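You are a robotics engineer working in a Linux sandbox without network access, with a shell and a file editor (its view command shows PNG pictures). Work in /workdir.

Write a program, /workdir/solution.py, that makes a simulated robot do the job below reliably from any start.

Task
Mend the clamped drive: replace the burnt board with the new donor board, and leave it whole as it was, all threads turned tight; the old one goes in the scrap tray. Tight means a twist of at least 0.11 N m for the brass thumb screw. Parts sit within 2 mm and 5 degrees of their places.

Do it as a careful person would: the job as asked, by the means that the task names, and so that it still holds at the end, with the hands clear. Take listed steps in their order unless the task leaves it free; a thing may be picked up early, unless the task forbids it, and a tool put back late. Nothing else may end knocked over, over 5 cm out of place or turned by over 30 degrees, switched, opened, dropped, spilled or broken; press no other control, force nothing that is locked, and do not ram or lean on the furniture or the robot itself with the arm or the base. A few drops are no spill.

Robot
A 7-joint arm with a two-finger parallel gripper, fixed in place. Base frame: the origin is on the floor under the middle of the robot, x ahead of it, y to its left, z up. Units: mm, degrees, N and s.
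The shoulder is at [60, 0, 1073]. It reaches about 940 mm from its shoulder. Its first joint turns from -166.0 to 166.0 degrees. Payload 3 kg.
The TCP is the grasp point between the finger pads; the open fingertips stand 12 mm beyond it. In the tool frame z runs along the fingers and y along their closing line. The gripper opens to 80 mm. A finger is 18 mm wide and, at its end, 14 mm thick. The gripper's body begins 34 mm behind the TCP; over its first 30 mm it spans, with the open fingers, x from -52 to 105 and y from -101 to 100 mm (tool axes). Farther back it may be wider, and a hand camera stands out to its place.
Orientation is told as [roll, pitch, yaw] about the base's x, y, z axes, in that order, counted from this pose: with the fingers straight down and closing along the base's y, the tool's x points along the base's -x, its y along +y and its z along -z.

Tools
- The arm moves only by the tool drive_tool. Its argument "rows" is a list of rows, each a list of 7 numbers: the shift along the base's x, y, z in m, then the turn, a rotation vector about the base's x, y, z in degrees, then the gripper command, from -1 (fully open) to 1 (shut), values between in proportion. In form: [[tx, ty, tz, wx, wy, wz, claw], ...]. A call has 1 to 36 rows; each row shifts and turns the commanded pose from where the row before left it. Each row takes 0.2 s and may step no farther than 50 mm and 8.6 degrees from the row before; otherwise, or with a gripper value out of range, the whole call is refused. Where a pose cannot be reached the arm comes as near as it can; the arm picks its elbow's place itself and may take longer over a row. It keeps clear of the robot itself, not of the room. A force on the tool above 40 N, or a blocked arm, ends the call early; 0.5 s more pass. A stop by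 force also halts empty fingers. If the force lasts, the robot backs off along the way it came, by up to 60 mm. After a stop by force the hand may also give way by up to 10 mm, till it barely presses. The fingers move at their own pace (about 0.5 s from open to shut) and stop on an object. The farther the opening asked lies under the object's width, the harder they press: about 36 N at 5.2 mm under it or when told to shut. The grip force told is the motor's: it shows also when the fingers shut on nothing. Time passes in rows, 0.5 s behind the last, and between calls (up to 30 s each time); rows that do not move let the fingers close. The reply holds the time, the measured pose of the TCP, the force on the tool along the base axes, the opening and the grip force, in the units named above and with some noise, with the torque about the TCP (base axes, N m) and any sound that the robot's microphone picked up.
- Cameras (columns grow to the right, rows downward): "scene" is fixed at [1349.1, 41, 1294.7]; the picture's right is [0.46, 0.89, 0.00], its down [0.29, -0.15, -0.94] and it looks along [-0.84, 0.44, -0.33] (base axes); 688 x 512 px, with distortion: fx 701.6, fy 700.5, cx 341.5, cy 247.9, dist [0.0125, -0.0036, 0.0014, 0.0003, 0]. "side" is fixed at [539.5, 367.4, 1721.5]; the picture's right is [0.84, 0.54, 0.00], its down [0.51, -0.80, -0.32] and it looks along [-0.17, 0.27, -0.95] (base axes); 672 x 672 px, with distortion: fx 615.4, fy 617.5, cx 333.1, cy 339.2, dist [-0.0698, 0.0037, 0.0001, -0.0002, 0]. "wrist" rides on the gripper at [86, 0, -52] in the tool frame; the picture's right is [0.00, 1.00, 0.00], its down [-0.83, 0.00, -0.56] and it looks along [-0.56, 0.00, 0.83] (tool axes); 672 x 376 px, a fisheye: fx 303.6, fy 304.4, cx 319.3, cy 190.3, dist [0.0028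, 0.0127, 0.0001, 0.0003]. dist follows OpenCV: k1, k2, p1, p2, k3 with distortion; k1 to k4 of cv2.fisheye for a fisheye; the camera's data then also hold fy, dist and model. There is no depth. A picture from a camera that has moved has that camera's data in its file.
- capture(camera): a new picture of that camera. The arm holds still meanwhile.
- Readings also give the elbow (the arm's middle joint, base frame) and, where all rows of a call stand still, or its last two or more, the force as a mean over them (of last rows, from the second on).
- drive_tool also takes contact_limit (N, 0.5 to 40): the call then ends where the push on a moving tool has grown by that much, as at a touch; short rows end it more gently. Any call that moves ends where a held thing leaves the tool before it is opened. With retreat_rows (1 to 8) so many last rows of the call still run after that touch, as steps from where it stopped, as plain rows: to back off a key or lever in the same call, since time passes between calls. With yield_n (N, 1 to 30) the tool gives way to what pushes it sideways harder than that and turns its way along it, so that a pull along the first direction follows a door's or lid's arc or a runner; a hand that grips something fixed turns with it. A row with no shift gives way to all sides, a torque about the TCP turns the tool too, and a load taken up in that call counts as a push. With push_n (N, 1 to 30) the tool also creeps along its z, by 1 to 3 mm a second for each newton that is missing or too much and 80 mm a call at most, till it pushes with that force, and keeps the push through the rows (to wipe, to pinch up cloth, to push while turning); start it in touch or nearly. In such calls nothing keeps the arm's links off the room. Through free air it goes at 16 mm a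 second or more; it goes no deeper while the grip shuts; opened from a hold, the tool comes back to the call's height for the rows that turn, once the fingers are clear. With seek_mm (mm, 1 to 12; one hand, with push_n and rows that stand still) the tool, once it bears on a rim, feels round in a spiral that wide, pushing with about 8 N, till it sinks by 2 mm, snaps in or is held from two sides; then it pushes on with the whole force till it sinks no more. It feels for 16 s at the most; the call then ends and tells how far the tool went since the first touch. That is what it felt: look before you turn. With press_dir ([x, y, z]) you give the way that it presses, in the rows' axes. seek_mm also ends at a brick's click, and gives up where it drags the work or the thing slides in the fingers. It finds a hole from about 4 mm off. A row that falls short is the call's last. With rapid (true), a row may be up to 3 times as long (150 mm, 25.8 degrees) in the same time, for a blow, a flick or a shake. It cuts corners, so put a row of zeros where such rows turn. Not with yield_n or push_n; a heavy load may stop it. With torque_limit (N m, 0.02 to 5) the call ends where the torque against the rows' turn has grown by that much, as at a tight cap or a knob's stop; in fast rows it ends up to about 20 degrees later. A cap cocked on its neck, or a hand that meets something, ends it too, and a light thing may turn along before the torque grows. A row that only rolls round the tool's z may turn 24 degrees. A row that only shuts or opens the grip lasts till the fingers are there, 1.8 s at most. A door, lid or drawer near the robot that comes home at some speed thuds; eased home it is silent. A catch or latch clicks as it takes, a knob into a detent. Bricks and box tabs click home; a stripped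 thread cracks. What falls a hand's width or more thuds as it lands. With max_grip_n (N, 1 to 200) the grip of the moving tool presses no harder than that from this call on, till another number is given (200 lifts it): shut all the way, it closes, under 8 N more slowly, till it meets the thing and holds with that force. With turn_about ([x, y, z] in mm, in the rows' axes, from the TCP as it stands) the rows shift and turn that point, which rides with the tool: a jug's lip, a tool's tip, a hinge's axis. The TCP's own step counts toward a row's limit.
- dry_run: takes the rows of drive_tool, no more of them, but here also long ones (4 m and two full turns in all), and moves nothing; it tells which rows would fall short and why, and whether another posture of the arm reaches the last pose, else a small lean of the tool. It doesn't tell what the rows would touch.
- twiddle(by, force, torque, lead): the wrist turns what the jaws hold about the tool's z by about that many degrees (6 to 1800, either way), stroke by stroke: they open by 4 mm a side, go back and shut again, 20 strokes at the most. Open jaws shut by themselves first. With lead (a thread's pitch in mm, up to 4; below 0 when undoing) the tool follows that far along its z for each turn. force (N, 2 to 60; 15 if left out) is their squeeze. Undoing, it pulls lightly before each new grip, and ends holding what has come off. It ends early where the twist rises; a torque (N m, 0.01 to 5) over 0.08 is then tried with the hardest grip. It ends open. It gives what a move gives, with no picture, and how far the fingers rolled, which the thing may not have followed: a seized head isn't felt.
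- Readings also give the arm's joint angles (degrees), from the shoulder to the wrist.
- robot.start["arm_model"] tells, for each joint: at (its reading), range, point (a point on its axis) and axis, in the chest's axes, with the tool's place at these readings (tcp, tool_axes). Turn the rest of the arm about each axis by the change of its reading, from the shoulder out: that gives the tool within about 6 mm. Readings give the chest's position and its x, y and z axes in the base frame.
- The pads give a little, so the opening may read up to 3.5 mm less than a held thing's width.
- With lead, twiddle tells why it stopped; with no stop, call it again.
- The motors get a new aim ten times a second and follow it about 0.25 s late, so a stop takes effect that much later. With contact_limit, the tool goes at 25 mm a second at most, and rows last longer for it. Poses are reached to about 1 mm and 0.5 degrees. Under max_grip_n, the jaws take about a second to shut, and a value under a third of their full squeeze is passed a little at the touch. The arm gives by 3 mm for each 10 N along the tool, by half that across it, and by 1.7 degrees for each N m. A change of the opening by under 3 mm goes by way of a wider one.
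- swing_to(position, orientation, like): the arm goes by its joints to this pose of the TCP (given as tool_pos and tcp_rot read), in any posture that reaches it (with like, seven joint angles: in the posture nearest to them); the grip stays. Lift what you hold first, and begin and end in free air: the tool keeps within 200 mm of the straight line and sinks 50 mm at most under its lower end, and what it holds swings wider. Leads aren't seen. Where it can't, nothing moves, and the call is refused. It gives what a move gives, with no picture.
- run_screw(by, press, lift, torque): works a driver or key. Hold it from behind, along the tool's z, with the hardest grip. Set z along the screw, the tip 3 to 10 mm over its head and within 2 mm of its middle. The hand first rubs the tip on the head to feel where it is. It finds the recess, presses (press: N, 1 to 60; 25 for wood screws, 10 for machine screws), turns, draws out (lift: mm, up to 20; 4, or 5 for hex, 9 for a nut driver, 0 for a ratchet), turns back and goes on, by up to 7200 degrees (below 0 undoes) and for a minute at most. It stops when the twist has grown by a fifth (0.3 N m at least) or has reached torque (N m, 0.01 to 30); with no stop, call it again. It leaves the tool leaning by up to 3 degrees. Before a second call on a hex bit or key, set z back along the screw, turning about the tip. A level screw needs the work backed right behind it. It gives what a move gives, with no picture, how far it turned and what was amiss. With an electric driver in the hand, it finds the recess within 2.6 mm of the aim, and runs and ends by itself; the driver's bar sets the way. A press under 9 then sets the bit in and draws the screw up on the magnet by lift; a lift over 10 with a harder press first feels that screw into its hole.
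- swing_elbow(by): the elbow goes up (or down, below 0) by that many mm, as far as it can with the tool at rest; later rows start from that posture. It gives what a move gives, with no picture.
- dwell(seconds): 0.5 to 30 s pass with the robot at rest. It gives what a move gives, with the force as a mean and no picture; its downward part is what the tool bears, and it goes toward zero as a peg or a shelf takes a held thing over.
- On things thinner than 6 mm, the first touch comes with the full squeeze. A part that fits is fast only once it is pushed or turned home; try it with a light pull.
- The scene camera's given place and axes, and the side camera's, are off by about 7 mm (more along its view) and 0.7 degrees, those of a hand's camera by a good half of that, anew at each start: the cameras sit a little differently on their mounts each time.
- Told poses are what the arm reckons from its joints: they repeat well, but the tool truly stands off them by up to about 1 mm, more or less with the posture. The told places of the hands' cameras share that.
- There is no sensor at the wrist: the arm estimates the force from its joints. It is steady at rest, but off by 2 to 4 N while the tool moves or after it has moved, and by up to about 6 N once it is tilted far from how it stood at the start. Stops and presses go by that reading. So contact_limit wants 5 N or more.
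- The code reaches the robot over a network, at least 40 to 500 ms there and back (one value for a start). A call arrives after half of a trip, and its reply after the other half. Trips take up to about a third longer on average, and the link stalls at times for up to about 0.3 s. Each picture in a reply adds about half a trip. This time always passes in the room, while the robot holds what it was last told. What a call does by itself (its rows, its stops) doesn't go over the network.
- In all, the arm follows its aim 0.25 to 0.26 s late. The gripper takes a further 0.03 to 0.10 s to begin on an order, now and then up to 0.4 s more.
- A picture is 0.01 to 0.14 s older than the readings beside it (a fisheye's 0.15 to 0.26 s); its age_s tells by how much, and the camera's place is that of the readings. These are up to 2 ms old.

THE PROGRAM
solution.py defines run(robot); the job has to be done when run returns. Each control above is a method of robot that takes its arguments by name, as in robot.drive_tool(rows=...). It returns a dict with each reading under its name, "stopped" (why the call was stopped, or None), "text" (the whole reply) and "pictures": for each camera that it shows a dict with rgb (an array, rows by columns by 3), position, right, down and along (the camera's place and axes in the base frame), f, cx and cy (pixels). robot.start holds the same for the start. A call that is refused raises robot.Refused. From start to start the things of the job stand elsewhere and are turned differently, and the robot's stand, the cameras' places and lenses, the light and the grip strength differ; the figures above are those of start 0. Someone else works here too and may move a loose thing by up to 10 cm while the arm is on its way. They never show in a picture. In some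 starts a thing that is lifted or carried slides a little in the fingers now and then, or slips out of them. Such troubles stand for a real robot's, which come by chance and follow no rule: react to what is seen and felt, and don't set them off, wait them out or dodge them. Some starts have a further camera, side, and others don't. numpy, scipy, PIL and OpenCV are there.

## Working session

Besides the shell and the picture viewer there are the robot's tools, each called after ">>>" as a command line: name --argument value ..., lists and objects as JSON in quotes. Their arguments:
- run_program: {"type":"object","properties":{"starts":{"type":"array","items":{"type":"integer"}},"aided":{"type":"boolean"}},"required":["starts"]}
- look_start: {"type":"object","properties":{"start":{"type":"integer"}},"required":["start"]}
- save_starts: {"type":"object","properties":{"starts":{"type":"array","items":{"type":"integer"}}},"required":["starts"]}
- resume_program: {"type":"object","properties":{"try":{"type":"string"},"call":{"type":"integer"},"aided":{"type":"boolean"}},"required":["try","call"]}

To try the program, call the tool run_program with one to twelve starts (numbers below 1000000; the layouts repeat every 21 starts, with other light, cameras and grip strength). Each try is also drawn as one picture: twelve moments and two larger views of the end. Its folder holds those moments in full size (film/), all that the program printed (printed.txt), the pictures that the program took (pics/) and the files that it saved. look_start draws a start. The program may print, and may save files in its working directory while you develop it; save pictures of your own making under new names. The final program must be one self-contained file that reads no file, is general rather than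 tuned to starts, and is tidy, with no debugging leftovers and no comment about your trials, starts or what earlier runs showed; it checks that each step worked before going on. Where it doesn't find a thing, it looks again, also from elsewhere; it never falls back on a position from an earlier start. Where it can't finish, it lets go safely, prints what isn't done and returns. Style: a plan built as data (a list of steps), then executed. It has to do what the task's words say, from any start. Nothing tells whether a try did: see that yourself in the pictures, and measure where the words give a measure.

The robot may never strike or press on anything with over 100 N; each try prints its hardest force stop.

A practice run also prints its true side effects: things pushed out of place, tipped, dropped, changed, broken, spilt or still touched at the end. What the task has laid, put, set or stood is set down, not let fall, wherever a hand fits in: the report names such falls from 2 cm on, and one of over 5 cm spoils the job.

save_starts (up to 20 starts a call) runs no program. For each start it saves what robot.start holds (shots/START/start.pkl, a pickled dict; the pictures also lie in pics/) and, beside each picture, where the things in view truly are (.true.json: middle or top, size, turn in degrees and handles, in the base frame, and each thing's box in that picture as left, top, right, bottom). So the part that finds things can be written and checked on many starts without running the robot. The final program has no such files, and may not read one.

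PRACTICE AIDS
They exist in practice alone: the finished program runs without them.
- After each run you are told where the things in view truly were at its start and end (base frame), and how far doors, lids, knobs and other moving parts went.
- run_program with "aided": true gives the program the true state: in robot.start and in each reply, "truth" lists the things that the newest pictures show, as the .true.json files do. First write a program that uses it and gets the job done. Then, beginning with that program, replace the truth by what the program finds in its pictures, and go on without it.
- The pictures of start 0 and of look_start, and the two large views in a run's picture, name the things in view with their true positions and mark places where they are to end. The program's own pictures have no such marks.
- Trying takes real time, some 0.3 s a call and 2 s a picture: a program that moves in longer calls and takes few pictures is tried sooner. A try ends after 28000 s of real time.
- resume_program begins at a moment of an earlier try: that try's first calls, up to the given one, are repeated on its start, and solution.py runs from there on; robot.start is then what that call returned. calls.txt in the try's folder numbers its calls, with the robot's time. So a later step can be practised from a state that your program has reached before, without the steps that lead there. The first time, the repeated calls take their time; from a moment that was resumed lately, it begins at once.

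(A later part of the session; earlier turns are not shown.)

```bash
cd /workdir/dev; ls; cat build.sh; wc -l p1_vision.py p2_motion.py; cat p1_vision.py
```

```text
a1.py
bak1_p1.py
bak1_p2.py
brief.sh
build.sh
calib.pkl
cam.py
dbg.py
e1.py
e10.py
e11.py
e2.py
e3.py
e4.py
e5.py
e6.py
e7.py
e8.py
e9.py
inject.py
lib.py
mont.py
off.py
old_p1.py
p1_vision.py
p2_motion.py
quiet.py
t1.py
t10.py
t11.py
t12.py
t13.py
t14.py
t15.py
t16.py
t17.py
t18.py
t19.py
t2.py
t20.py
t21.py
t22.py
t23.py
t3.py
t4.py
t5.py
t6.py
t7.py
t8.py
t9.py
x1.py
x2.py
x3.py
x_base.py
#!/bin/bash
cd /workdir/dev; cat p1_vision.py p2_motion.py "$@" > ../solution.py; python -c "import ast;ast.parse(open('../solution.py').read())"
  480 p1_vision.py
  598 p2_motion.py
 1078 total
"""Mends the clamped drive: swaps its burnt board for the donor board and tightens the thumb screw.

Things are found in the hand camera's pictures by their colour, then placed exactly by fitting their
outlines. Lengths are in mm and angles in degrees. A pose is a 4 x 4 matrix in the base frame.
"""
from collections import namedtuple
from itertools import chain

import cv2
import numpy as np
from numpy.linalg import inv, norm
from scipy.ndimage import gaussian_filter1d, map_coordinates
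from scipy.optimize import minimize
from scipy.spatial.transform import Rotation

# ---------------------------------------------------------------- the parts, as they are built

# A board's frame lies in the middle of its upper face, with the connector along its +x edge.
BOARD_HALF = np.array([25.0, 46.0])
BOARD_THICK = 1.6
BOARD_BOX = np.array([[-26.0, -47.0, -2.0], [26.0, 47.0, 0.5]])
CONNECTOR = np.array([[16.5, -36.0, 0.0], [25.0, 8.0, 7.0]])
BOARD_PARTS = [((-10, 22), (6, 6)), ((-9, -22), (6, 4)), ((22, -14), (3, 20))]    # middle, half size
BOARD_PRINT = [((-10, 22), (12, 12)), ((9, 40), (13, 5)), ((20, -14), (6, 23))]
PIN_HOLES = [(-17.0, -38.0), (17.0, 20.0)]
SCREW_HOLE = (2.0, -2.0)
RING_RADIUS = 2.72

# The drive's frame is that of a board seated on it. Its marks are bright discs: x, y, z, radius.
DRIVE_TOP, PIN_TOP = -5.6, 4.0
DRIVE_MIDDLE, DRIVE_HALF_WIDTH = -48.0, 50.8    # along x; along y
DRIVE_MARKS = [(-72.3, -0.4, -1.7, 9.0), (-37.0, -44.0, -3.9, 2.4), (-37.0, 44.0, -3.9, 2.4),
               (-111.0, -44.0, -4.1, 2.4), (-111.0, 44.0, -4.1, 2.4)]

# The screw's frame lies in the middle of its head's top, with z pointing away from the tip.
FACE_RADIUS, HEAD_RADIUS, HEAD_LENGTH = 8.33, 8.87, 9.9
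NECK_RADIUS, SHOULDER, TIP_RADIUS, SCREW_LENGTH = 4.25, 19.2, 1.8, 24.0
SCREW_BOX = np.array([[-10.0, -10.0, -SCREW_LENGTH], [10.0, 10.0, 0.0]])
PITCH, THREAD_DEPTH = 0.7, 2.8
LYING_TILT = 64.0      # of its axis, when it lies on its head's rim and its tip

# The screw rest's frame lies in the middle of its plate's top, the tray's in the middle of its rim.
REST_HALF, REST_BOSS, REST_BORE = np.array([21.7, 21.7]), 8.0, 2.5
TRAY_HALF, TRAY_DEPTH = np.array([49.7, 69.7]), 17.0

# How high these frames stand above the mat.
SEAT_HEIGHT, DONOR_HEIGHT, REST_HEIGHT, TRAY_HEIGHT = 35.6, 15.6, 6.0, 21.0
USUAL_BENCH = 750.0    # only to aim the first look; the true height is then seen and felt


# ---------------------------------------------------------------- poses

def pose(at=(0, 0, 0), turn=(0, 0, 0)):
    """The pose at a point, turned by a rotation vector."""
    m = np.eye(4)
    m[:3, :3] = Rotation.from_rotvec(np.array(turn, float), degrees=True).as_matrix()
    m[:3, 3] = at
    return m


def level(at, yaw=0.0):
    return pose(at, (0, 0, yaw))


def up(height):
    return pose((0, 0, height))


def origin(m):
    return m[:3, 3].copy()


def apply(m, points):
    return np.asarray(points, float) @ m[:3, :3].T + m[:3, 3]


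def heading(m):
    return np.degrees(np.arctan2(m[1, 0] - m[0, 1], m[0, 0] + m[1, 1]))


def tilt(m):
    return np.degrees(np.arccos(np.clip(m[2, 2], -1, 1)))


def turn_between(a, b):
    return Rotation.from_matrix(b[:3, :3] @ a[:3, :3].T).as_rotvec(degrees=True)


def between(a, b, part):
    """The pose that part of the way from one to another."""
    m = pose(turn=part * turn_between(a, b)) @ a
    m[:3, 3] = origin(a) + part * (origin(b) - origin(a))
    return m


def spun(m, point, angle):
    """A pose turned about the upright line through a point."""
    return level(point, angle) @ pose(-point) @ m


def apart(a, b):
    """The level distance between two poses."""
    return norm(a[:2, 3] - b[:2, 3])


def bearing(way):
    return np.degrees(np.arctan2(way[1], way[0]))


def wrap(angle):
    return (angle + 180) % 360 - 180


# ---------------------------------------------------------------- pictures

def colour_layers(rgb):
    """Colour contrasts of a picture, after balancing its colour and brightness on its greys."""
    img = rgb.astype(np.float32)
    for limit in (0.35, 0.2):
        few = img[::4, ::4].reshape(-1, 3)
        top = few.max(1)
        grey = few[(top > 45) & (top < 235) & (np.ptp(few, axis=1) < limit * top)]
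        if len(grey) > 100:
            img = img * (120 / np.median(grey, axis=0))
    r, g, b = cv2.split(img)
    light = (r + g + b) / 3
    return {"green": g - (r + b) / 2, "blue": b - r, "red": r - g, "brass": r - b,
            "gold": np.maximum(r - b, -10), "light": light, "dark": -light, "rgb": img}


def told_camera(picture):
    axes = np.array([picture["right"], picture["down"], picture["along"]], float).T
    return pose(picture["position"], Rotation.from_matrix(axes).as_rotvec(degrees=True))


class View:
    """A picture with its camera's pose, and the boxes (pose, corners) that hide things in it."""

    def __init__(self, picture, camera=None, blocks=()):
        self.camera = told_camera(picture) if camera is None else camera
        self.focal = np.array([picture["f"], picture.get("fy", picture["f"])])
        self.middle = np.array([picture["cx"], picture["cy"]])
        self.dist = np.array(picture.get("dist", np.zeros(5)), float)
        self.fisheye = picture.get("model") == "fisheye"
        self.size = np.array(picture["rgb"].shape[1::-1])
        self.layers = colour_layers(picture["rgb"])
        self.blocks = list(blocks)

    def project(self, points, camera=None):
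        camera = self.camera if camera is None else camera
        q = (np.asarray(points, float) - camera[:3, 3]) @ camera[:3, :3]
        side = np.hypot(q[..., 0], q[..., 1]) + 1e-9
        angle = np.arctan2(side, q[..., 2])
        if self.fisheye:
            radius = angle * np.polyval([*self.dist[3::-1], 1], angle ** 2)
        else:
            radius = np.tan(np.minimum(angle, 1.0))
            radius = radius * np.polyval([self.dist[4], self.dist[1], self.dist[0], 1], radius ** 2)
        return q[..., :2] * (radius / side)[..., None] * self.focal + self.middle

    def shows(self, points, blocks=()):
        """Which points lie inside the picture and behind none of the boxes."""
        pixels, rays = self.project(points), points - origin(self.camera)
        seen = np.all((pixels > 3) & (pixels < self.size - 4), axis=-1)
        seen &= rays @ self.camera[:3, 2] > 0.48 * norm(rays, axis=-1)
        for frame, (low, high) in self.blocks + list(blocks):
            eye, way = origin(inv(frame) @ self.camera), rays @ frame[:3, :3] + 1e-9
            a, b = (low - eye) / way, (high - eye) / way
            enter, leave = np.minimum(a, b).max(-1), np.maximum(a, b).min(-1)
            seen &= ~((enter < leave) & (enter < 1) & (leave > 0))
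        return seen

    def from_above(self, centre, reach, step):
        """The level plane through centre (rows along y): its colours, what is in view, its points."""
        ticks = np.arange(-reach, reach + step / 2, step)
        x, y = np.meshgrid(ticks, ticks)
        points = np.dstack([x, y, 0 * x]) + centre
        pixels = self.project(points).astype(np.float32)
        rgb = cv2.remap(self.layers["rgb"], pixels[..., 0], pixels[..., 1], cv2.INTER_LINEAR)
        return rgb, self.shows(points), points


# ---------------------------------------------------------------- rough search, by colour and shape

def likeness(rgb, colour):
    """From 0 to 1, how much each pixel looks like one of the job's colours."""
    r, g, b = cv2.split(rgb)
    top = rgb.max(-1) + 15
    measure, start, full = {
        "green": ((g - np.maximum(r, b)) / top, 0.04, 0.18),
        "blue": (np.minimum(b - r, 3 * (b - g)) / top, 0.12, 0.35),
        "red": ((r - 1.3 * np.maximum(g, b)) / top, 0.10, 0.30),
        "brass": (np.minimum(g - b, 4 * (r - g) + 0.2 * top) / top, 0.15, 0.35),
        "dark": (-top, -115, -90),
    }[colour]
    return np.clip((measure - start) / (full - start), 0, 1)


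def search(view, thing, centre, reach, step=2.0):
    """The few places on a level plane where a thing's shape fits its colour best, as (score, pose).

    thing.shape(x, y) is 1 where the colour should be, -1 where it should not, else 0.
    """
    half = int(thing.size / step)
    rgb, seen, points = view.from_above(np.asarray(centre, float), reach + thing.size, step)
    colour = np.where(seen, likeness(rgb, thing.colour), 0.4).astype(np.float32)
    x, y = np.meshgrid(*[np.arange(-half, half + 1) * step] * 2)
    scores = []
    for yaw in np.radians(thing.yaws):
        want = thing.shape(x * np.cos(yaw) + y * np.sin(yaw), y * np.cos(yaw) - x * np.sin(yaw))
        weights = (want > 0) / (want > 0).sum() - 1.6 * (want < 0) / (want < 0).sum()
        scores.append(cv2.matchTemplate(colour, weights.astype(np.float32), cv2.TM_CCORR))
    best, best_yaw = np.max(scores, 0), np.argmax(scores, 0)
    found = []
    while len(found) < 3 and best.max() > 0.12:
        row, col = np.unravel_index(best.argmax(), best.shape)
        found.append((best[row, col], level(points[row + half, col + half], thing.yaws[best_yaw[row, col]])))
        cv2.circle(best, (int(col), int(row)), half, -1.0, -1)
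    return found


def inside(x, y, half, margin=0.0, at=(0, 0)):
    return (abs(x - at[0]) < half[0] + margin) & (abs(y - at[1]) < half[1] + margin)


def plate_shape(half, border):
    """A rectangle with a border round it; the gap between them allows for an error of scale."""
    return lambda x, y: 1.0 * inside(x, y, half) + inside(x, y, half, 3) - inside(x, y, half, 3 + border)


def board_shape(x, y):
    want = plate_shape(BOARD_HALF, 9)(x, y)
    for areas, value in ((BOARD_PRINT, 0), (BOARD_PARTS, -1)):
        for at, half in areas:
            want[inside(x, y, half, 0, at)] = value
    return want


def head_shape(x, y):
    radius = np.hypot(x, y)
    return 1.0 * (radius < HEAD_RADIUS) - (abs(radius - HEAD_RADIUS - 6) < 4)


# ---------------------------------------------------------------- exact poses, by outlines

# Points along an outline that runs anticlockwise round the high side of a colour layer. A ridge is
# a thin line of that colour. boxes are the parts of the thing itself that may hide the outline.
# A model gives a thing's outlines, in its own frame, as an eye at some point sees them.
Outline = namedtuple("Outline", "points tangents layer ridge boxes", defaults=(False, ()))
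Marks = namedtuple("Marks", "points normals offsets weights")
Fit = namedtuple("Fit", "quality pose")
GOOD = 0.6


def arc(centre, radius, layer, count, start=0.0, end=2 * np.pi, **more):
    angle = start + (end - start) * (np.arange(count) + 0.5) / count
    cos, sin, zero = np.cos(angle), np.sin(angle), np.zeros(count)
    return Outline(np.c_[cos, sin, zero] * radius + centre, np.c_[-sin, cos, zero], layer, **more)


def slab(half, thickness, corner, eye, layer, **more):
    """The four sides of a slab's outline; a side that faces the camera ends at its lower edge."""
    sides = []
    for x, y in ((1, 0), (0, 1), (-1, 0), (0, -1)):
        out, along = np.array([x, y, 0.0]), np.array([-y, x, 0.0])
        reach, length = abs(out[:2] @ half), abs(along[:2] @ half) - corner
        middle = out * reach - [0, 0, thickness if eye @ out > reach else 0]
        points = middle + np.linspace(-length, length, int(length / 1.6))[:, None] * along
        sides.append(Outline(points, np.tile(along, (len(points), 1)), layer, **more))
    return sides


def board_model(colour, screwed=False):
    """A board's four sides and, from near enough, the gold rings round its holes."""
    boxes = [CONNECTOR + [[-1, -1, -2], [1.5, 1, 0.5]]] + [SCREW_BOX + [*SCREW_HOLE, SHOULDER]] * screwed
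    holes = PIN_HOLES + [SCREW_HOLE] * (not screwed)
    rings = [arc((*at, 0), RING_RADIUS, "gold", 16, ridge=True, boxes=boxes) for at in holes]
    return lambda eye: slab(BOARD_HALF, 0.7, 3, eye, colour, boxes=boxes) + rings * int(norm(eye) < 220)


def drive_model(eye):
    return [arc(mark[:3], mark[3], "light", 24 if mark[3] > 5 else 12) for mark in DRIVE_MARKS]


def broken_drive_model(eye):
    return board_model("green", screwed=True)(eye) + drive_model(eye)


def tray_model(eye):
    return slab(TRAY_HALF, 2.5, 15, eye, "red")


def rest_model(filled):
    """The sides of the rest's plate, and its bore unless the screw may stand in it."""
    boxes = [SCREW_BOX + [0, 0, REST_BOSS + SHOULDER]] * filled
    bore = [arc((0, 0, REST_BOSS), REST_BORE, "dark", 20)] * (not filled)
    return lambda eye: slab(REST_HALF, REST_HEIGHT, 6, eye, "dark", boxes=boxes) + bore


def screw_model(eye):
    """The far and the near rim of the head's top, the head's lower edge, and the shoulder."""
    near = np.arctan2(eye[1], eye[0])
    head = np.array([[-7.5, -7.5, -HEAD_LENGTH], [7.5, 7.5, 0]])
    return [arc((0, 0, 0), FACE_RADIUS, "brass", 24, near + 1.55, near + 2 * np.pi - 1.55),
            arc((0, 0, 0), FACE_RADIUS, "light", 16, near - 1.4, near + 1.4),
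            arc((0, 0, -HEAD_LENGTH), HEAD_RADIUS, "brass", 7, near - 1.25, near - 0.6),
            arc((0, 0, -HEAD_LENGTH), HEAD_RADIUS, "brass", 7, near + 0.6, near + 1.25),
            arc((0, 0, -SHOULDER), NECK_RADIUS, "brass", 16, near - 1.4, near + 1.4, boxes=[head])]


def standing_screw_model(eye):
    """The far rim of the head's top alone, since the sides mirror what the screw stands on."""
    first = np.arctan2(eye[1], eye[0]) + np.pi / 2
    return [arc((0, 0, 0), FACE_RADIUS, "brass", 10, start, start + np.pi / 3)
            for start in first + np.arange(3) * np.pi / 3]


def find_marks(view, outline, at, reach):
    """Looks across an outline, up to reach pixels to each side, for where the picture has it."""
    points = apply(at, outline.points)
    seen = view.shows(points, [(at, box) for box in outline.boxes])
    pixels = view.project(points[seen])
    along = view.project(points[seen] + 0.1 * outline.tangents[seen] @ at[:3, :3].T) - pixels
    along /= norm(along, axis=1, keepdims=True) + 1e-12
    normals = np.c_[-along[:, 1], along[:, 0]]
    offsets = np.arange(-reach - 3, reach + 3.1, 0.5)
    spots = (pixels[:, None, None] + normals[:, None, None] * offsets[:, None, None]
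             + along[:, None, None] * np.array([-1.0, 0.0, 1.0])[:, None])
    layer = view.layers[outline.layer]
    profile = map_coordinates(layer, [spots[..., 1], spots[..., 0]], order=1, mode="nearest").mean(2)
    if outline.ridge:
        response = -12 * gaussian_filter1d(profile, 2.4, axis=1, order=2)
    else:
        response = -5 * gaussian_filter1d(profile, 1.8, axis=1, order=1)
    favour = np.where(abs(offsets) <= reach, 1 - 0.5 * (offsets / reach) ** 2, 0)
    is_peak = (response >= np.roll(response, 1, 1)) & (response >= np.roll(response, -1, 1))
    peak = np.clip((response * favour * is_peak).argmax(1), 1, len(offsets) - 2)
    before, height, after = (response[np.arange(len(peak)), peak + k] for k in (-1, 0, 1))
    shift = offsets[peak] + 0.25 * np.clip((after - before) / (2 * height - before - after + 1e-6), -1, 1)
    weights = np.clip((height - 2) / 10, 0, 1) * (abs(offsets[peak]) <= reach)
    return Marks(outline.points[seen], normals, (normals * pixels).sum(1) + shift, weights)


def gather(view, model, at, reach):
    return [find_marks(view, outline, at, reach) for outline in model(origin(inv(at) @ view.camera))]


def joined(parts):
    return Marks(*(np.concatenate(column) for column in zip(*parts)))


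def misses(view, marks, at, camera=None):
    """By how many pixels a model at this pose misses its marks."""
    return (view.project(apply(at, marks.points), camera) * marks.normals).sum(1) - marks.offsets


def settle(offsets, weights, values, slack, soft):
    """The values, each within about its slack of zero, that bring most of the offsets to zero."""
    stiffness = np.maximum(slack, 1e-3) ** -2.0
    for _ in range(5):
        off = offsets(values)
        slope = 1e3 * np.array([offsets(values + step) - off for step in 1e-3 * np.eye(len(values))])
        trusted = slope * weights ** 2 / (1 + (off / soft) ** 2)
        values = values - np.linalg.solve(trusted @ slope.T + np.diag(stiffness),
                                          trusted @ off + stiffness * values)
    return values


def fit(view, model, guess, slack, reaches=(10, 6, 3, 2)):
    """Moves a model from a guessed pose onto its outlines in a picture.

    slack is how far the guess may be off, along its own axes and about them; 0 holds it there.
    The quality, from 0 to 1, is the share found in place of the worse half of the outlines in view.
    """
    def moved(step):
        return guess @ pose(step[:3], step[3:])

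    step = np.zeros(6)
    for reach in reaches:
        marks = joined(gather(view, model, moved(step), reach))
        step = settle(lambda s: misses(view, marks, moved(s)), marks.weights, step, slack, max(0.6, reach / 4))
    parts = gather(view, model, moved(step), 3)
    shares = sorted(np.mean((abs(misses(view, part, moved(step))) < 1.3) & (part.weights > 0.15))
                    for part in parts if len(part.points) >= 4)
    enough = len(shares) > len(parts) / 2
    return Fit(np.mean(shares[:(len(shares) + 1) // 2]) if enough else 0.0, moved(step))


def best_fit(view, model, guesses, slack):
    """The best of the fits from several guesses; one that leaves no doubt ends the trying."""
    best = Fit(0.0, None)
    for guess in guesses:
        best = max(best, fit(view, model, guess, slack), key=lambda found: found.quality)
        if best.quality > 0.8:
            break
    return best


def calibrate(sightings, model, mount, height=None):
    """Finds how the camera truly sits on the hand, and the pose of a level thing seen in several views.

    A sighting is the hand's pose, its view, and the thing's pose as that view alone tells it. height
    fixes the thing's z, where it is known. Also returns the usual miss, in pixels.
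    """
    start = level(origin(sightings[-1][2]), heading(sightings[-1][2]))
    start[2, 3] = start[2, 3] if height is None else height
    slack = np.array([3, 3, 5, 0.4, 0.4, 0.4, 30, 30, 30 if height is None else 0, 0, 0, 5])
    marks = [(hand, view, joined(gather(view, model, at, 2))) for hand, view, at in sightings]

    def poses(values):
        return mount @ pose(values[:3], values[3:6]), start @ pose(values[6:9], values[9:])

    def offsets(values):
        camera, at = poses(values)
        return np.concatenate([misses(view, some, at, hand @ camera) for hand, view, some in marks])

    values = np.zeros(12)
    for soft in (30, 2, 0.6):
        values = settle(offsets, np.concatenate([some.weights for *_, some in marks]), values, slack, soft)
    return *poses(values), np.median(abs(offsets(values)))


# ---------------------------------------------------------------- a fallen screw, by its brass

def crossing(lines):
    """The point nearest to some lines, each given by two points."""
    across = [np.eye(3) - np.outer(b - a, b - a) / norm(b - a) ** 2 for a, b in lines]
    return np.linalg.solve(sum(across), sum(m @ a for m, (a, _) in zip(across, lines)))


def fit_fallen_screw(views, centre):
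    """The screw's pose near a point that covers the brass in the pictures best; it lies or is upside down."""
    cylinders = [np.vstack([arc((0, 0, z), radius, None, 24).points for z in ends]) for radius, ends in
                 ((HEAD_RADIUS, (-0.3, -HEAD_LENGTH)), (NECK_RADIUS, (-HEAD_LENGTH, -SHOULDER)))]
    patches = []
    for view in views:
        middle, size = view.project(centre), int(44 * view.focal[0] / norm(centre - origin(view.camera)))
        rgb = cv2.getRectSubPix(view.layers["rgb"], (size, size), tuple(middle))
        patches.append((view, middle - (size - 1) / 2, likeness(cv2.GaussianBlur(rgb, (0, 0), 0.8), "brass")))

    def placed(values):
        return level(centre + values[:3], values[3]) @ pose(turn=(0, values[4], 0)) @ up(6.5)

    def mismatch(values):
        both = either = 0.0
        for view, corner, brass in patches:
            drawn = np.zeros(np.multiply(brass.shape, 4), np.uint8)
            for points in cylinders:
                pixels = 4 * (view.project(apply(placed(values), points)) - corner) + 1.5
                cv2.fillConvexPoly(drawn, cv2.convexHull(np.int32(8 * pixels)), 255, shift=3)
            drawn = cv2.resize(drawn, brass.shape, interpolation=cv2.INTER_AREA) / 255
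            both, either = both + np.minimum(drawn, brass).sum(), either + np.maximum(drawn, brass).sum()
        return 1 - both / either

    lying = sorted((np.array([0, 0, 0, yaw, LYING_TILT]) for yaw in range(0, 360, 20)), key=mismatch)
    results = [minimize(mismatch, guess, method="Nelder-Mead", options={
        "initial_simplex": guess + np.vstack([np.zeros(5), np.diag([2, 2, 2, 15, 10])]), "xatol": 0.2, "maxfev": 250})
        for guess in lying[:3] + [np.array([0, 0, 0, 0, 180])]]
    best = min(results, key=lambda result: result.fun)
    return Fit(1 - best.fun, placed(best.x))


# ---------------------------------------------------------------- the things of the job

# A thing: how it looks, the heights over the mat to search at, and how freely its pose is fitted.
Thing = namedtuple("Thing", "name colour shape size yaws heights model slack")
DRIVE = Thing("drive", "green", board_shape, 70, range(0, 360, 10), SEAT_HEIGHT + np.array([0, 25, -25, 55, -55]),
              broken_drive_model, (8, 8, 8, 0.7, 0.7, 5))
BURNT = Thing("burnt board", "green", board_shape, 70, range(0, 360, 10), (SEAT_HEIGHT, 6.0, 20.0),
              board_model("green"), (5, 5, 5, 5, 5, 5))
DONOR = Thing("donor board", "blue", board_shape, 70, range(0, 360, 10), (DONOR_HEIGHT, SEAT_HEIGHT, 2.0),
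              board_model("blue"), (5, 5, 5, 5, 5, 5))
TRAY = Thing("scrap tray", "red", plate_shape(TRAY_HALF, 12), 108, range(-90, 90, 6), (TRAY_HEIGHT,),
             tray_model, (6, 6, 0.5, 0, 0, 5))
REST = Thing("screw rest", "dark", plate_shape(REST_HALF, 8), 46, range(-40, 50, 10), (REST_HEIGHT,),
             rest_model(filled=False), (5, 5, 0, 0, 0, 5))
FILLED_REST = REST._replace(model=rest_model(filled=True))
SCREW = Thing("thumb screw", "brass", head_shape, 20, (0,), (15.0,), screw_model, (3, 1, 3, 1, 6, 0))
```

```bash
cd /workdir/dev; cat p2_motion.py
```

```text
# ---------------------------------------------------------------- the hand

FINGERTIP = 12.2        # how far the fingertips reach beyond the TCP
WRIST_RANGE = (-195, 105)


class Trouble(Exception):
    """Something went wrong that a new try at the step may mend."""


class Hand:
    """The arm with its gripper and camera.

    The hand's frame lies at the TCP, with z up the fingers, y along their closing line, and x the
    way that the camera looks.
    """

    def __init__(self, robot):
        self.robot, self.reading = robot, robot.start
        self.mount = inv(self.pose) @ told_camera(robot.start["pictures"]["wrist"])    # the camera's pose on it
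        self.aim = self.pose      # the pose that the next rows count from
        self.claw = -1.0
        self.width = None         # of what the fingers are shut on

    @property
    def pose(self):
        turn = Rotation.from_euler("xyz", self.reading["tcp_rot"], degrees=True)
        return pose(self.reading["tool_pos"], turn.as_rotvec(degrees=True))

    @property
    def gap(self):
        return self.reading["finger_gap"]

    def call(self, control, **args):
        """Runs a control and tells why it stopped, if it did."""
        self.reading = getattr(self.robot, control)(**args)
        self.aim = self.pose
        stopped = self.reading["stopped"] or ""
        if self.width and ("left the tool" in stopped or self.gap < self.width / 2):
            self.open(self.width + 10)
            raise Trouble("it slipped out of the fingers")
        return stopped

    def follow(self, path, pause=1, **limits):
        """Goes through the poses, one in each row; tells whether one of the limits ended the move."""
        path = [self.aim] + path
        steps = [[*(origin(b) - origin(a)) / 1000, *turn_between(a, b)] for a, b in zip(path, path[1:])]
        rows = [[*map(float, step), float(self.claw)] for step in steps + [[0] * 6] * pause]
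        for first in range(0, len(rows), 36):
            stopped = self.call("drive_tool", rows=rows[first:first + 36], **limits)
            if "as much as was asked" in stopped:
                return True
            if stopped:
                raise Trouble(f"the arm {stopped}")
        if norm(origin(path[-1]) - origin(self.pose)) < 1.5:
            self.aim = between(path[-1], self.pose, 0.35)    # only a part of a small miss lasts
        return False

    def move(self, goal, pace=35.0, **limits):
        """Goes straight to a pose, turning the way round that the wrist allows."""
        spin = wrap(heading(goal) - heading(self.aim))
        if abs(spin) > 90 and not WRIST_RANGE[0] < self.reading["joint angles"][6] - spin < WRIST_RANGE[1]:
            spin -= 360 * np.sign(spin)
        unspun = goal.copy()
        unspun[:3, :3] = (level((0, 0, 0), -spin) @ goal)[:3, :3]
        shift, lean = norm(origin(goal) - origin(self.aim)), norm(turn_between(self.aim, unspun))
        count = int(max(shift / pace, (abs(spin) + lean) / min(8.0, pace))) + 1
        path = [between(self.aim, unspun, number / count) for number in range(1, count + 1)]
        return self.follow([spun(at, origin(at), spin * number / count) for number, at in enumerate(path, 1)], **limits)

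    def rise(self, height, **how):
        return self.move(up(height) @ self.aim, **how)

    def travel(self, goal, height):
        """Goes to a pose: up to this height first, if it is below, then across, then down."""
        if self.aim[2, 3] < height - 2:
            self.rise(height - self.aim[2, 3])
        if goal[2, 3] < height - 2:
            self.move(up(height - goal[2, 3]) @ goal)
        self.move(goal)

    def feel(self, goal):
        """Creeps toward a pose; tells whether something stopped it, twice at the same place."""
        met = None
        for _ in range(6):
            if not self.move(goal, pace=2.0, contact_limit=6):
                return False
            if met is not None and norm(origin(self.pose) - met) < 0.8:
                break
            met = origin(self.pose)
        return True

    def open(self, gap):
        self.width, self.claw = None, np.clip(1 - gap / 40, -1, 1)
        self.follow([], pause=3)

    def grip(self, width, force):
        """Shuts the fingers on a thing of about this width."""
        self.claw = 1.0
        self.follow([], pause=7, max_grip_n=force)
        found = self.gap
        if not width - 4 < found < width + 2:
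            self.open(max(found, width) + 8)
            raise Trouble(f"the fingers shut to {found:.0f} mm on a thing of {width:.0f} mm")
        self.width = found

    def twiddle(self, by, **how):
        """Turns a screw, clockwise if by is above 0; tells why it stopped and how far it went."""
        self.width = None
        stopped = self.call("twiddle", by=by, lead=float(np.sign(by)) * PITCH, **how)
        self.claw = 1 - self.gap / 40
        if "still held" in stopped:
            self.width, self.claw = self.gap, 1.0
        return stopped, self.reading.get("fingers rolled", 0.0)

    def look(self):
        blocks = []
        for side in (-1, 1):
            for inner, outer, half, low, high in ((0.3, 15, 10, -12.5, 12), (6, 34, 12, 9, 50)):
                near, far = sorted([side * (self.gap / 2 + inner), side * (self.gap / 2 + outer)])
                blocks.append((self.pose, np.array([[-half, near, low], [half, far, high]])))
        return View(self.robot.capture(camera="wrist")["pictures"]["wrist"], self.pose @ self.mount, blocks)


# ---------------------------------------------------------------- the job

# A board is held by its connector, as near to its middle as may be; the screw by its head.
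CONNECTOR_WIDTH = CONNECTOR[1, 0] - CONNECTOR[0, 0]
BOARD_GRASP = (CONNECTOR[:, 0].mean(), -5.0, FINGERTIP + 0.6)
SCREW_WIDTH, SCREW_BITE = 2 * HEAD_RADIUS, 10.2
LIGHT_SQUEEZE, FIRM_SQUEEZE, FULL_SQUEEZE = 14, 30, 200    # N
TIGHT = 0.11            # N m
OVERVIEW = 240.0        # how high the hand stands over a thing to see all round it

# How a held thing may have slid and swung between the pads.
SLIDES = [pose((x, 0, z), (0, swing, 0))
          for swing in (0, -9, 9, -20, 20) for z in (0, -3.5) for x in (0, -3.5, 3.5, -7, 7)]


def lookout(at, height, yaw):
    """The hand's pose, so high over a thing, that has the thing in the middle of the picture."""
    return level(origin(at) + [0, 0, height], yaw) @ pose((min(0.0, 54 - 0.62 * height), 0, 0))


def nearest_yaw(yaw, wanted, period):
    return yaw + period * round((wanted - yaw) / period)


class Job:
    """What is known of the work place, and the actions and checks that the plan is made of."""

    def __init__(self, robot):
        self.robot, self.hand = robot, Hand(robot)
        self.view = None          # the newest picture
        self.where = {}           # each thing's pose when it was last seen, by name
        self.mat = USUAL_BENCH
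        self.yaw = 0.0            # the hand's heading for work at the drive
        self.held = None          # the loose thing last gripped
        self.hold = None          # its pose in the hand's frame
        self.hold_seen = False    # whether the newest picture shows that pose

    @property
    def seat(self):
        return self.where[DRIVE.name]

    @property
    def holding(self):
        return self.held if self.hand.width else None

    def screw_in_drive(self, seat, raised=0.0):
        return level(apply(seat, (*SCREW_HOLE, SHOULDER + raised)), self.yaw)

    def screw_in_rest(self, rest):
        return level(apply(rest, (0, 0, REST_BOSS + SHOULDER)), self.yaw)

    # ------------------------------------------------------------ seeing

    def look_from(self, spot):
        """Takes a picture from a pose of the hand. It also tells anew how the held thing sits in the fingers."""
        self.travel(spot)
        self.view = self.hand.look()
        if self.holding:
            slack, box = (SCREW.slack, SCREW_BOX) if self.held is SCREW else ((3, 3, 3, 4, 2, 2), BOARD_BOX)
            guesses = (self.hand.pose @ slide @ self.hold for slide in SLIDES)
            found = best_fit(self.view, self.held.model, guesses, slack)
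            self.hold_seen = found.quality > GOOD
            if self.hold_seen:
                self.hold = inv(self.hand.pose) @ found.pose
            self.view.blocks.append((self.hand.pose @ self.hold, box))

    def overviews(self):
        """Poses of the hand from which it sees all of the mat between them."""
        return [lookout(level(origin(self.seat), self.yaw) @ pose((ahead, aside, 0)), OVERVIEW, self.yaw + turn)
                for ahead, aside, turn in ((0, 50, 0), (-100, 0, 0), (-50, 200, 0), (-50, -120, 0), (0, 50, 50))]

    def guesses(self, thing):
        """Where a thing may be: wherever the newest picture has its colour and shape."""
        x, y, _ = apply(self.hand.pose, (50, 0, 0))
        for height in thing.heights:
            for _, guess in search(self.view, thing, (x, y, self.mat + height), 330):
                yield guess
                if thing.shape is board_shape:
                    yield guess @ level((0, 0, 0), 180)

    def sees(self, thing):
        last = [self.where[thing.name]] if thing.name in self.where else []
        found = best_fit(self.view, thing.model, chain(last, self.guesses(thing)), thing.slack)
        if found.quality > GOOD:
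            self.where[thing.name] = found.pose
        return found.quality > GOOD

    def find(self, thing):
        """Finds a thing in the newest picture, else from above its last place, else from all round."""
        last = self.where.get(thing.name)
        spots = [] if last is None else [lookout(last, 70, self.yaw), lookout(last, 140, self.yaw)]
        spots += self.overviews()
        while not self.sees(thing):
            if not spots:
                raise Trouble(f"the {thing.name} is not to be seen")
            self.look_from(spots.pop(0))
        return self.where[thing.name]

    def last_place(self, thing):
        return self.where[thing.name] if thing.name in self.where else self.find(thing)

    def mark_drive(self):
        """The drive's pose as the newest picture tells it, so that the arm's own errors cancel."""
        found = fit(self.view, drive_model, self.seat, (1, 1, 0, 0, 0, 0.1), (4, 2))
        return found.pose if found.quality > GOOD - 0.2 else self.seat

    # ------------------------------------------------------------ moving

    def travel(self, goal):
        """Takes the hand to a pose, over everything on the mat; what it holds goes no higher than it must."""
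        height = self.mat + 80
        if self.holding:
            box = SCREW_BOX * [0.2, 0.2, 1] if self.holding is SCREW else BOARD_BOX
            corners = np.array(np.meshgrid(*box.T)).reshape(3, -1).T
            lowest = min(apply(at @ self.hold, corners)[:, 2].min() - at[2, 3] for at in (goal, self.hand.pose))
            height = self.seat[2, 3] + PIN_TOP + 4.5 - min(lowest, -FINGERTIP)
        if apart(goal, self.hand.pose) < 6 and abs(wrap(heading(goal) - heading(self.hand.pose))) < 10:
            self.hand.move(goal)
        else:
            self.hand.travel(goal, height)

    def ready(self, gap=None):
        """Frees the hand, lifts it clear of everything and opens it."""
        if self.hand.width:
            self.hand.open(self.hand.gap + 8)
        if self.hand.pose[2, 3] < self.mat + 73:
            self.hand.rise(self.mat + 80 - self.hand.pose[2, 3])
        if gap is not None and abs(self.hand.gap - gap) > 1:
            self.hand.open(gap)

    def approach(self, thing, heights, facing):
        """Comes down over a thing, looking again at each height till it is seen to stay in place."""
        at, heights = self.last_place(thing), list(heights)
        for _ in range(8):
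            self.look_from(lookout(at, heights[0], facing(at)))
            before, at = at, self.find(thing)
            if norm(origin(at) - origin(before)) < 4 and self.hand.pose[2, 3] < at[2, 3] + heights[0] + 10:
                heights.pop(0)
            if not heights:
                return at
        raise Trouble(f"the {thing.name} doesn't keep its place")

    def take(self, thing, at, grasp, width, squeeze):
        """Feels its way down to a grasp on a thing at some pose, grips it and lifts it a little."""
        self.hand.move(grasp @ up(16))
        if self.hand.feel(grasp) and (inv(grasp) @ self.hand.pose)[2, 3] > 3:
            self.back_off(f"the fingers can't get down at the {thing.name}")
        self.hand.grip(width, squeeze)
        self.held, self.hold = thing, inv(self.hand.pose) @ at
        self.hand.rise(8, pace=2.5)

    def bring(self, base, target_on, heights):
        """Carries the held thing to the pose target_on(pose of base), and lowers it till it bears.

        It looks again at each of the heights over that pose. Tells how far above it the thing stays.
        """
        target, heights = target_on(self.last_place(base)), list(heights)
        for _ in range(8):
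            self.look_from(up(heights[0]) @ target @ inv(self.hold))
            target = target_on(self.mark_drive() if base is DRIVE else self.find(base))
            if self.hold_seen and norm(origin(up(heights[0]) @ target) - origin(self.hand.pose @ self.hold)) < 2.5:
                if len(heights) == 1:
                    self.hand.move(up(heights[0] - 1) @ target @ inv(self.hold), pace=2)
                    self.hand.feel(up(-4) @ target @ inv(self.hold))
                    return (self.hand.pose @ self.hold)[2, 3] - target[2, 3]
                heights.pop(0)
        self.set_down()
        raise Trouble(f"the {self.held.name} can't be lined up with the {base.name}")

    def back_off(self, trouble):
        self.hand.rise(8, pace=4)
        raise Trouble(trouble)

    def release(self):
        self.where[self.held.name] = self.hand.pose @ self.hold
        self.hand.open(self.hand.gap + 10)
        self.hand.move(self.hand.aim @ up(25), pace=8)

    def set_down(self):
        """Lowers the held thing onto whatever is under it, and lets go."""
        self.hand.feel(up(self.mat - self.hand.pose[2, 3]) @ self.hand.pose)
        self.release()

    # ------------------------------------------------------------ finding the drive

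    def leads(self):
        """Places where a green board may lie: in the first pictures, then in a sweep round the robot."""
        def seen_in(pictures):
            found = [hit for picture in pictures.values()
                     for hit in search(View(picture), DRIVE, (0, 0, self.mat + SEAT_HEIGHT), 950, step=4)]
            return [at for _, at in sorted(found, key=lambda hit: -hit[0]) if 300 < norm(at[:2, 3]) < 980][:3]

        yield from seen_in(self.robot.start["pictures"])
        x, y, z = self.robot.start["tool_pos"]
        for turn in (0, -35, -70, 35):
            self.hand.move(level((0, 0, z), bearing((x, y)) + turn) @ pose((np.hypot(x, y), 0, 0)))
            yield from seen_in(self.robot.capture(camera="wrist")["pictures"])

    def find_drive(self):
        for lead in self.leads():
            self.look_from(lookout(lead, OVERVIEW, bearing(origin(lead))))
            if self.sees(DRIVE):
                self.mat = self.seat[2, 3] - SEAT_HEIGHT
                self.yaw = nearest_yaw(heading(self.seat) + 90, bearing(origin(lead)) + 20, 180)
                return
        raise Trouble("no drive with a green board is to be seen")

    def measure_drive(self):
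        """Calibrates the hand's camera on the drive from several sides, and feels the drive's height."""
        sightings, mount, miss = [], self.hand.mount, np.inf
        for height, turn in ((OVERVIEW, 0), (80, -65), (80, 65), (90, 0), (45, 0)):
            self.look_from(lookout(self.seat, height, self.yaw + turn))
            if self.sees(DRIVE):
                sightings.append((self.hand.pose, self.view, self.seat))
                self.hand.mount, self.where[DRIVE.name], miss = calibrate(sightings, DRIVE.model, mount)
                self.mat = self.seat[2, 3] - SEAT_HEIGHT
        if len(sightings) < 4 or miss > 0.8:
            raise Trouble("the pictures of the drive don't agree")
        self.yaw = nearest_yaw(heading(self.seat) + 90, self.yaw, 180)
        astride = level(origin(self.seat), self.yaw) @ up(FINGERTIP + DRIVE_TOP)
        self.hand.open(2 * BOARD_HALF[0] + 12)
        self.hand.move(up(20) @ astride)
        if not self.hand.feel(up(-18) @ astride):
            raise Trouble("the fingers don't meet the drive")
        height = self.hand.pose[2, 3] - FINGERTIP - DRIVE_TOP
        self.hand.rise(40)
        self.hand.mount, self.where[DRIVE.name], _ = calibrate(sightings, DRIVE.model, mount, height)
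        self.mat, self.where[BURNT.name] = height - SEAT_HEIGHT, self.seat
        spot, self.view, _ = sightings[0]
        self.view.camera = spot @ self.hand.mount
        for thing in (REST, TRAY, DONOR):
            self.sees(thing)

    # ------------------------------------------------------------ the boards

    def across(self, board):
        """The hand's heading that shuts the fingers across a board's connector."""
        return nearest_yaw(heading(board) + 90, self.yaw, 180)

    def take_board(self, board):
        self.ready(CONNECTOR_WIDTH + 9)
        at = self.approach(board, (90, 50), self.across)
        self.take(board, at, at @ level(BOARD_GRASP, self.across(at) - heading(at)), CONNECTOR_WIDTH, FIRM_SQUEEZE)

    def scrap_board(self):
        def on_floor(tray):
            """A little off the middle, to leave room for the outer finger."""
            yaw = nearest_yaw(heading(tray), self.yaw + heading(self.hold), 180)
            return level(origin(tray), yaw) @ pose((-7, 0, BOARD_THICK - TRAY_DEPTH))

        if not self.holding:
            self.take_board(BURNT)
        if self.bring(TRAY, on_floor, (38,)) > 8:
            self.back_off("the burnt board doesn't go down into the tray")
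        self.release()

    def board_is_scrapped(self):
        self.look_from(lookout(self.where[BURNT.name], 90, self.yaw))
        board, tray = self.find(BURNT), self.find(TRAY)
        corners = apply(inv(tray) @ board, [(x, y, 0) for x in BOARD_BOX[:, 0] for y in BOARD_BOX[:, 1]])
        return np.all(abs(corners[:, :2]) < TRAY_HALF + 1) and corners[:, 2].mean() < -4

    def seat_donor(self):
        if not self.holding:
            self.take_board(DONOR)
        if self.bring(DRIVE, lambda seat: seat, (14, 7.5)) > 2.2:
            self.back_off("the donor board doesn't go down over its pins")
        self.release()

    def donor_is_seated(self):
        self.look_from(lookout(self.seat, 55, self.yaw))
        off = inv(self.mark_drive()) @ self.find(DONOR)
        return norm(origin(off)) < 1.4 and abs(heading(off)) < 2 and tilt(off) < 1.5

    # ------------------------------------------------------------ where the screw is

    def screw_height(self):
        """How far the screw stands out of its seat in the drive; None if it isn't in that hole."""
        self.ready(SCREW_WIDTH + 16)
        self.look_from(lookout(self.screw_in_drive(self.seat), 22, self.yaw))
        home = self.screw_in_drive(self.mark_drive())
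        found = fit(self.view, standing_screw_model, up(1.5) @ home, (0.1, 0.3, 3, 0, 0, 0))
        raised = found.pose[2, 3] - home[2, 3]
        return raised if found.quality > GOOD and -2 < raised < THREAD_DEPTH + 1.5 else None

    def parked_screw(self):
        """The screw's pose if it stands in its rest, else None."""
        self.ready(SCREW_WIDTH + 16)
        home = self.screw_in_rest(self.approach(FILLED_REST, (50,), lambda _: self.yaw))
        found = fit(self.view, standing_screw_model, home, (2, 2, 0, 0, 0, 0))
        return found.pose if found.quality > GOOD and apart(found.pose, home) < 3 else None

    def fallen_screw(self):
        """Looks at each brass spot on the mat from three sides, till one is the screw; tells its pose."""
        for spot in self.overviews():
            self.look_from(spot)
            eye = origin(self.view.camera)
            for lead in [origin(at) for at in self.guesses(SCREW) if apart(at, self.seat) < 350]:
                views, lines = [], [(eye, lead)]
                for turn in (-55, 0, 55):
                    self.look_from(level(lead, self.yaw + turn) @ pose((40, 0, 75)))
                    for _, at in search(self.view, SCREW, lead, 40, step=1.0)[:1]:
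                        views.append(self.view)
                        lines.append((origin(self.view.camera), origin(at)))
                        lead = crossing(lines).clip((-np.inf, -np.inf, self.mat + 5), (np.inf, np.inf, self.mat + 50))
                if len(views) > 1:
                    found = fit_fallen_screw(views, lead)
                    if found.quality > GOOD:
                        return found.pose
        raise Trouble("the thumb screw is not to be seen")

    # ------------------------------------------------------------ picking the screw up

    def take_screw(self):
        """Picks the loose screw up, from its rest or from where it has fallen, so that it hangs upright."""
        at = self.parked_screw()
        if at is not None:
            self.take(SCREW, at, at @ up(FINGERTIP - SCREW_BITE), SCREW_WIDTH, FULL_SQUEEZE)
            return
        at = self.fallen_screw()
        if tilt(at) > 130:
            self.topple_screw(at)
            at = self.fallen_screw()
        head = apply(at, (0, 0, -HEAD_LENGTH / 2))
        yaw = nearest_yaw(bearing(at[:3, 2]), bearing(head) + 45, 180)
        grasp = level(head, yaw) @ up(FINGERTIP - SCREW_BITE + HEAD_LENGTH / 2)
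        self.hand.open(SCREW_WIDTH + 7)
        self.travel(up(60) @ grasp)
        self.take(SCREW, at, grasp, SCREW_WIDTH, FULL_SQUEEZE)
        self.right_screw()

    def topple_screw(self, at):
        """Pushes the upturned screw over by its tip, along the drive and toward its middle."""
        onward = np.sign(DRIVE_MIDDLE - (inv(self.seat) @ at)[0, 3]) * self.seat[:3, 0]
        yaw = nearest_yaw(bearing(onward), bearing(origin(at)) + 45, 180)
        start, end = (level(origin(at) + onward * way + [0, 0, FINGERTIP + SCREW_LENGTH - dip], yaw)
                      for way, dip in ((-17, 5), (11, 1.5)))
        self.ready(0)
        self.travel(up(30) @ start)
        if not self.hand.feel(start):
            self.hand.move(end, pace=2, contact_limit=8)
        self.ready(SCREW_WIDTH + 16)

    def right_screw(self):
        """Swings the held screw upright between the pads, by leaning its tip on the drive's side."""
        lean = np.arctan2(-self.hold[0, 2], self.hold[2, 2])    # above 0 where the tip points ahead
        pivot = apply(self.hold, (0, 0, -HEAD_LENGTH / 2))
        arm, side = SCREW_LENGTH - HEAD_LENGTH / 2, np.sign(lean)
        top = level(apply(self.seat, (DRIVE_MIDDLE, 0, DRIVE_TOP)), self.yaw)

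        def hand_at(angle, clearance=0.0):
            out = DRIVE_HALF_WIDTH + clearance + TIP_RADIUS * np.cos(angle) + arm * np.sin(angle)
            return top @ pose(np.array([-side * out, 0, arm * np.cos(angle) - 3 - 3 * angle]) - pivot)

        self.travel(hand_at(abs(lean), clearance=5))
        self.hand.grip(SCREW_WIDTH, LIGHT_SQUEEZE)
        self.hand.follow([hand_at(angle) for angle in np.linspace(abs(lean), 0, 32)], contact_limit=20)
        self.hand.move(hand_at(0, clearance=4), pace=2)
        self.hand.grip(SCREW_WIDTH, FULL_SQUEEZE)
        self.hold = pose(pivot) @ up(HEAD_LENGTH / 2)

    # ------------------------------------------------------------ turning the screw

    def twiddle(self, raised, by, calls, **how):
        """Turns the screw in the drive, centring the hand anew for each call; tells why it stopped, if it did."""
        for _ in range(calls):
            grasp = self.screw_in_drive(self.seat, raised + FINGERTIP - SCREW_BITE)
            self.hand.move(level(origin(grasp), heading(self.hand.pose)), pace=5)
            stopped, rolled = self.hand.twiddle(by, **how)
            if stopped:
                return stopped
            raised = np.clip(raised - PITCH * rolled / 360, 0, THREAD_DEPTH)
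        return ""

    def undo_screw(self, raised):
        self.twiddle(raised, -720, 5, force=40)
        if not self.hand.width:
            raise Trouble("the screw doesn't come off")
        self.held, self.hold = SCREW, up(SCREW_BITE - FINGERTIP)
        self.hand.grip(SCREW_WIDTH, FULL_SQUEEZE)

    def park_screw(self):
        if not self.holding:
            raised = self.screw_height()
            if raised is None:
                self.take_screw()
            else:
                self.undo_screw(raised)
        if self.bring(REST, self.screw_in_rest, (24, 9)) > 2.5:
            self.back_off("the screw's tip misses the hole of its rest")
        self.release()

    def screw_is_parked(self):
        return self.parked_screw() is not None

    def start_screw(self):
        """Sets the held screw into its thread, gives it a first part turn and tries it with a light pull."""
        if self.bring(DRIVE, lambda seat: self.screw_in_drive(seat, THREAD_DEPTH), (12, 6)) > 1.2:
            self.back_off("the screw's tip misses its thread")
        start, self.held = self.hand.pose, None
        self.hand.follow([up(-0.8) @ spun(start, origin(start @ self.hold), -turn) for turn in range(0, 121, 6)])
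        before = self.hand.pose[2, 3]
        self.hand.rise(4, pace=0.7, contact_limit=5)
        if self.hand.pose[2, 3] > before + 2:
            self.held = SCREW
            self.back_off("the screw's thread hasn't caught")
        self.hand.open(SCREW_WIDTH + 12)

    def refit_screw(self):
        raised = None if self.holding else self.screw_height()
        if raised is None:
            if not self.holding:
                self.take_screw()
            self.start_screw()
            raised = THREAD_DEPTH
        if "torque asked for" not in self.twiddle(raised, 720, 4, force=20, torque=1.2 * TIGHT):
            raise Trouble("the screw doesn't come up tight")

    def tighten_screw(self):
        """A few more strokes with the hardest grip, since the twist is only roughly felt."""
        self.twiddle(0.0, 240, 1, force=60, torque=1.7 * TIGHT)

    def screw_is_home(self):
        raised = self.screw_height()
        return raised is not None and raised < 0.8

    # ------------------------------------------------------------ ending

    def withdraw(self):
        """Sets down whatever is still held, and takes the hand up and away from the work."""
        if self.holding:
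            self.set_down()
        if DRIVE.name in self.where:
            self.ready()
            self.travel(lookout(self.seat, OVERVIEW, self.yaw))


# ---------------------------------------------------------------- the plan

# A step without a check of its own checks its work as it goes. Each is tried till its check holds.
Step = namedtuple("Step", "aim action check tries")
PLAN = [
    Step("find the drive", Job.find_drive, None, 2),
    Step("measure the drive's place", Job.measure_drive, None, 3),
    Step("undo the thumb screw and stand it in its rest", Job.park_screw, Job.screw_is_parked, 7),
    Step("lay the burnt board in the scrap tray", Job.scrap_board, Job.board_is_scrapped, 6),
    Step("seat the donor board on the drive", Job.seat_donor, Job.donor_is_seated, 7),
    Step("turn the thumb screw in", Job.refit_screw, Job.screw_is_home, 8),
    Step("tighten the thumb screw", Job.tighten_screw, Job.screw_is_home, 3),
]


def carry_out(job, step):
    for _ in range(step.tries):
        try:
            step.action(job)
            if step.check is None or step.check(job):
                return True
            print(f"Trying to {step.aim}: the check fails.")
        except (Trouble, job.robot.Refused) as trouble:
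            print(f"Trying to {step.aim}: {trouble}.")
    return False


def run(robot):
    job = Job(robot)
    left = list(PLAN)
    while left and carry_out(job, left[0]):
        left.pop(0)
    try:
        job.withdraw()
    except (Trouble, robot.Refused) as trouble:
        print(f"Trying to take the hand away: {trouble}.")
    print("Not done: " + "; ".join(step.aim for step in left) + "." if left else "The drive is mended.")
```

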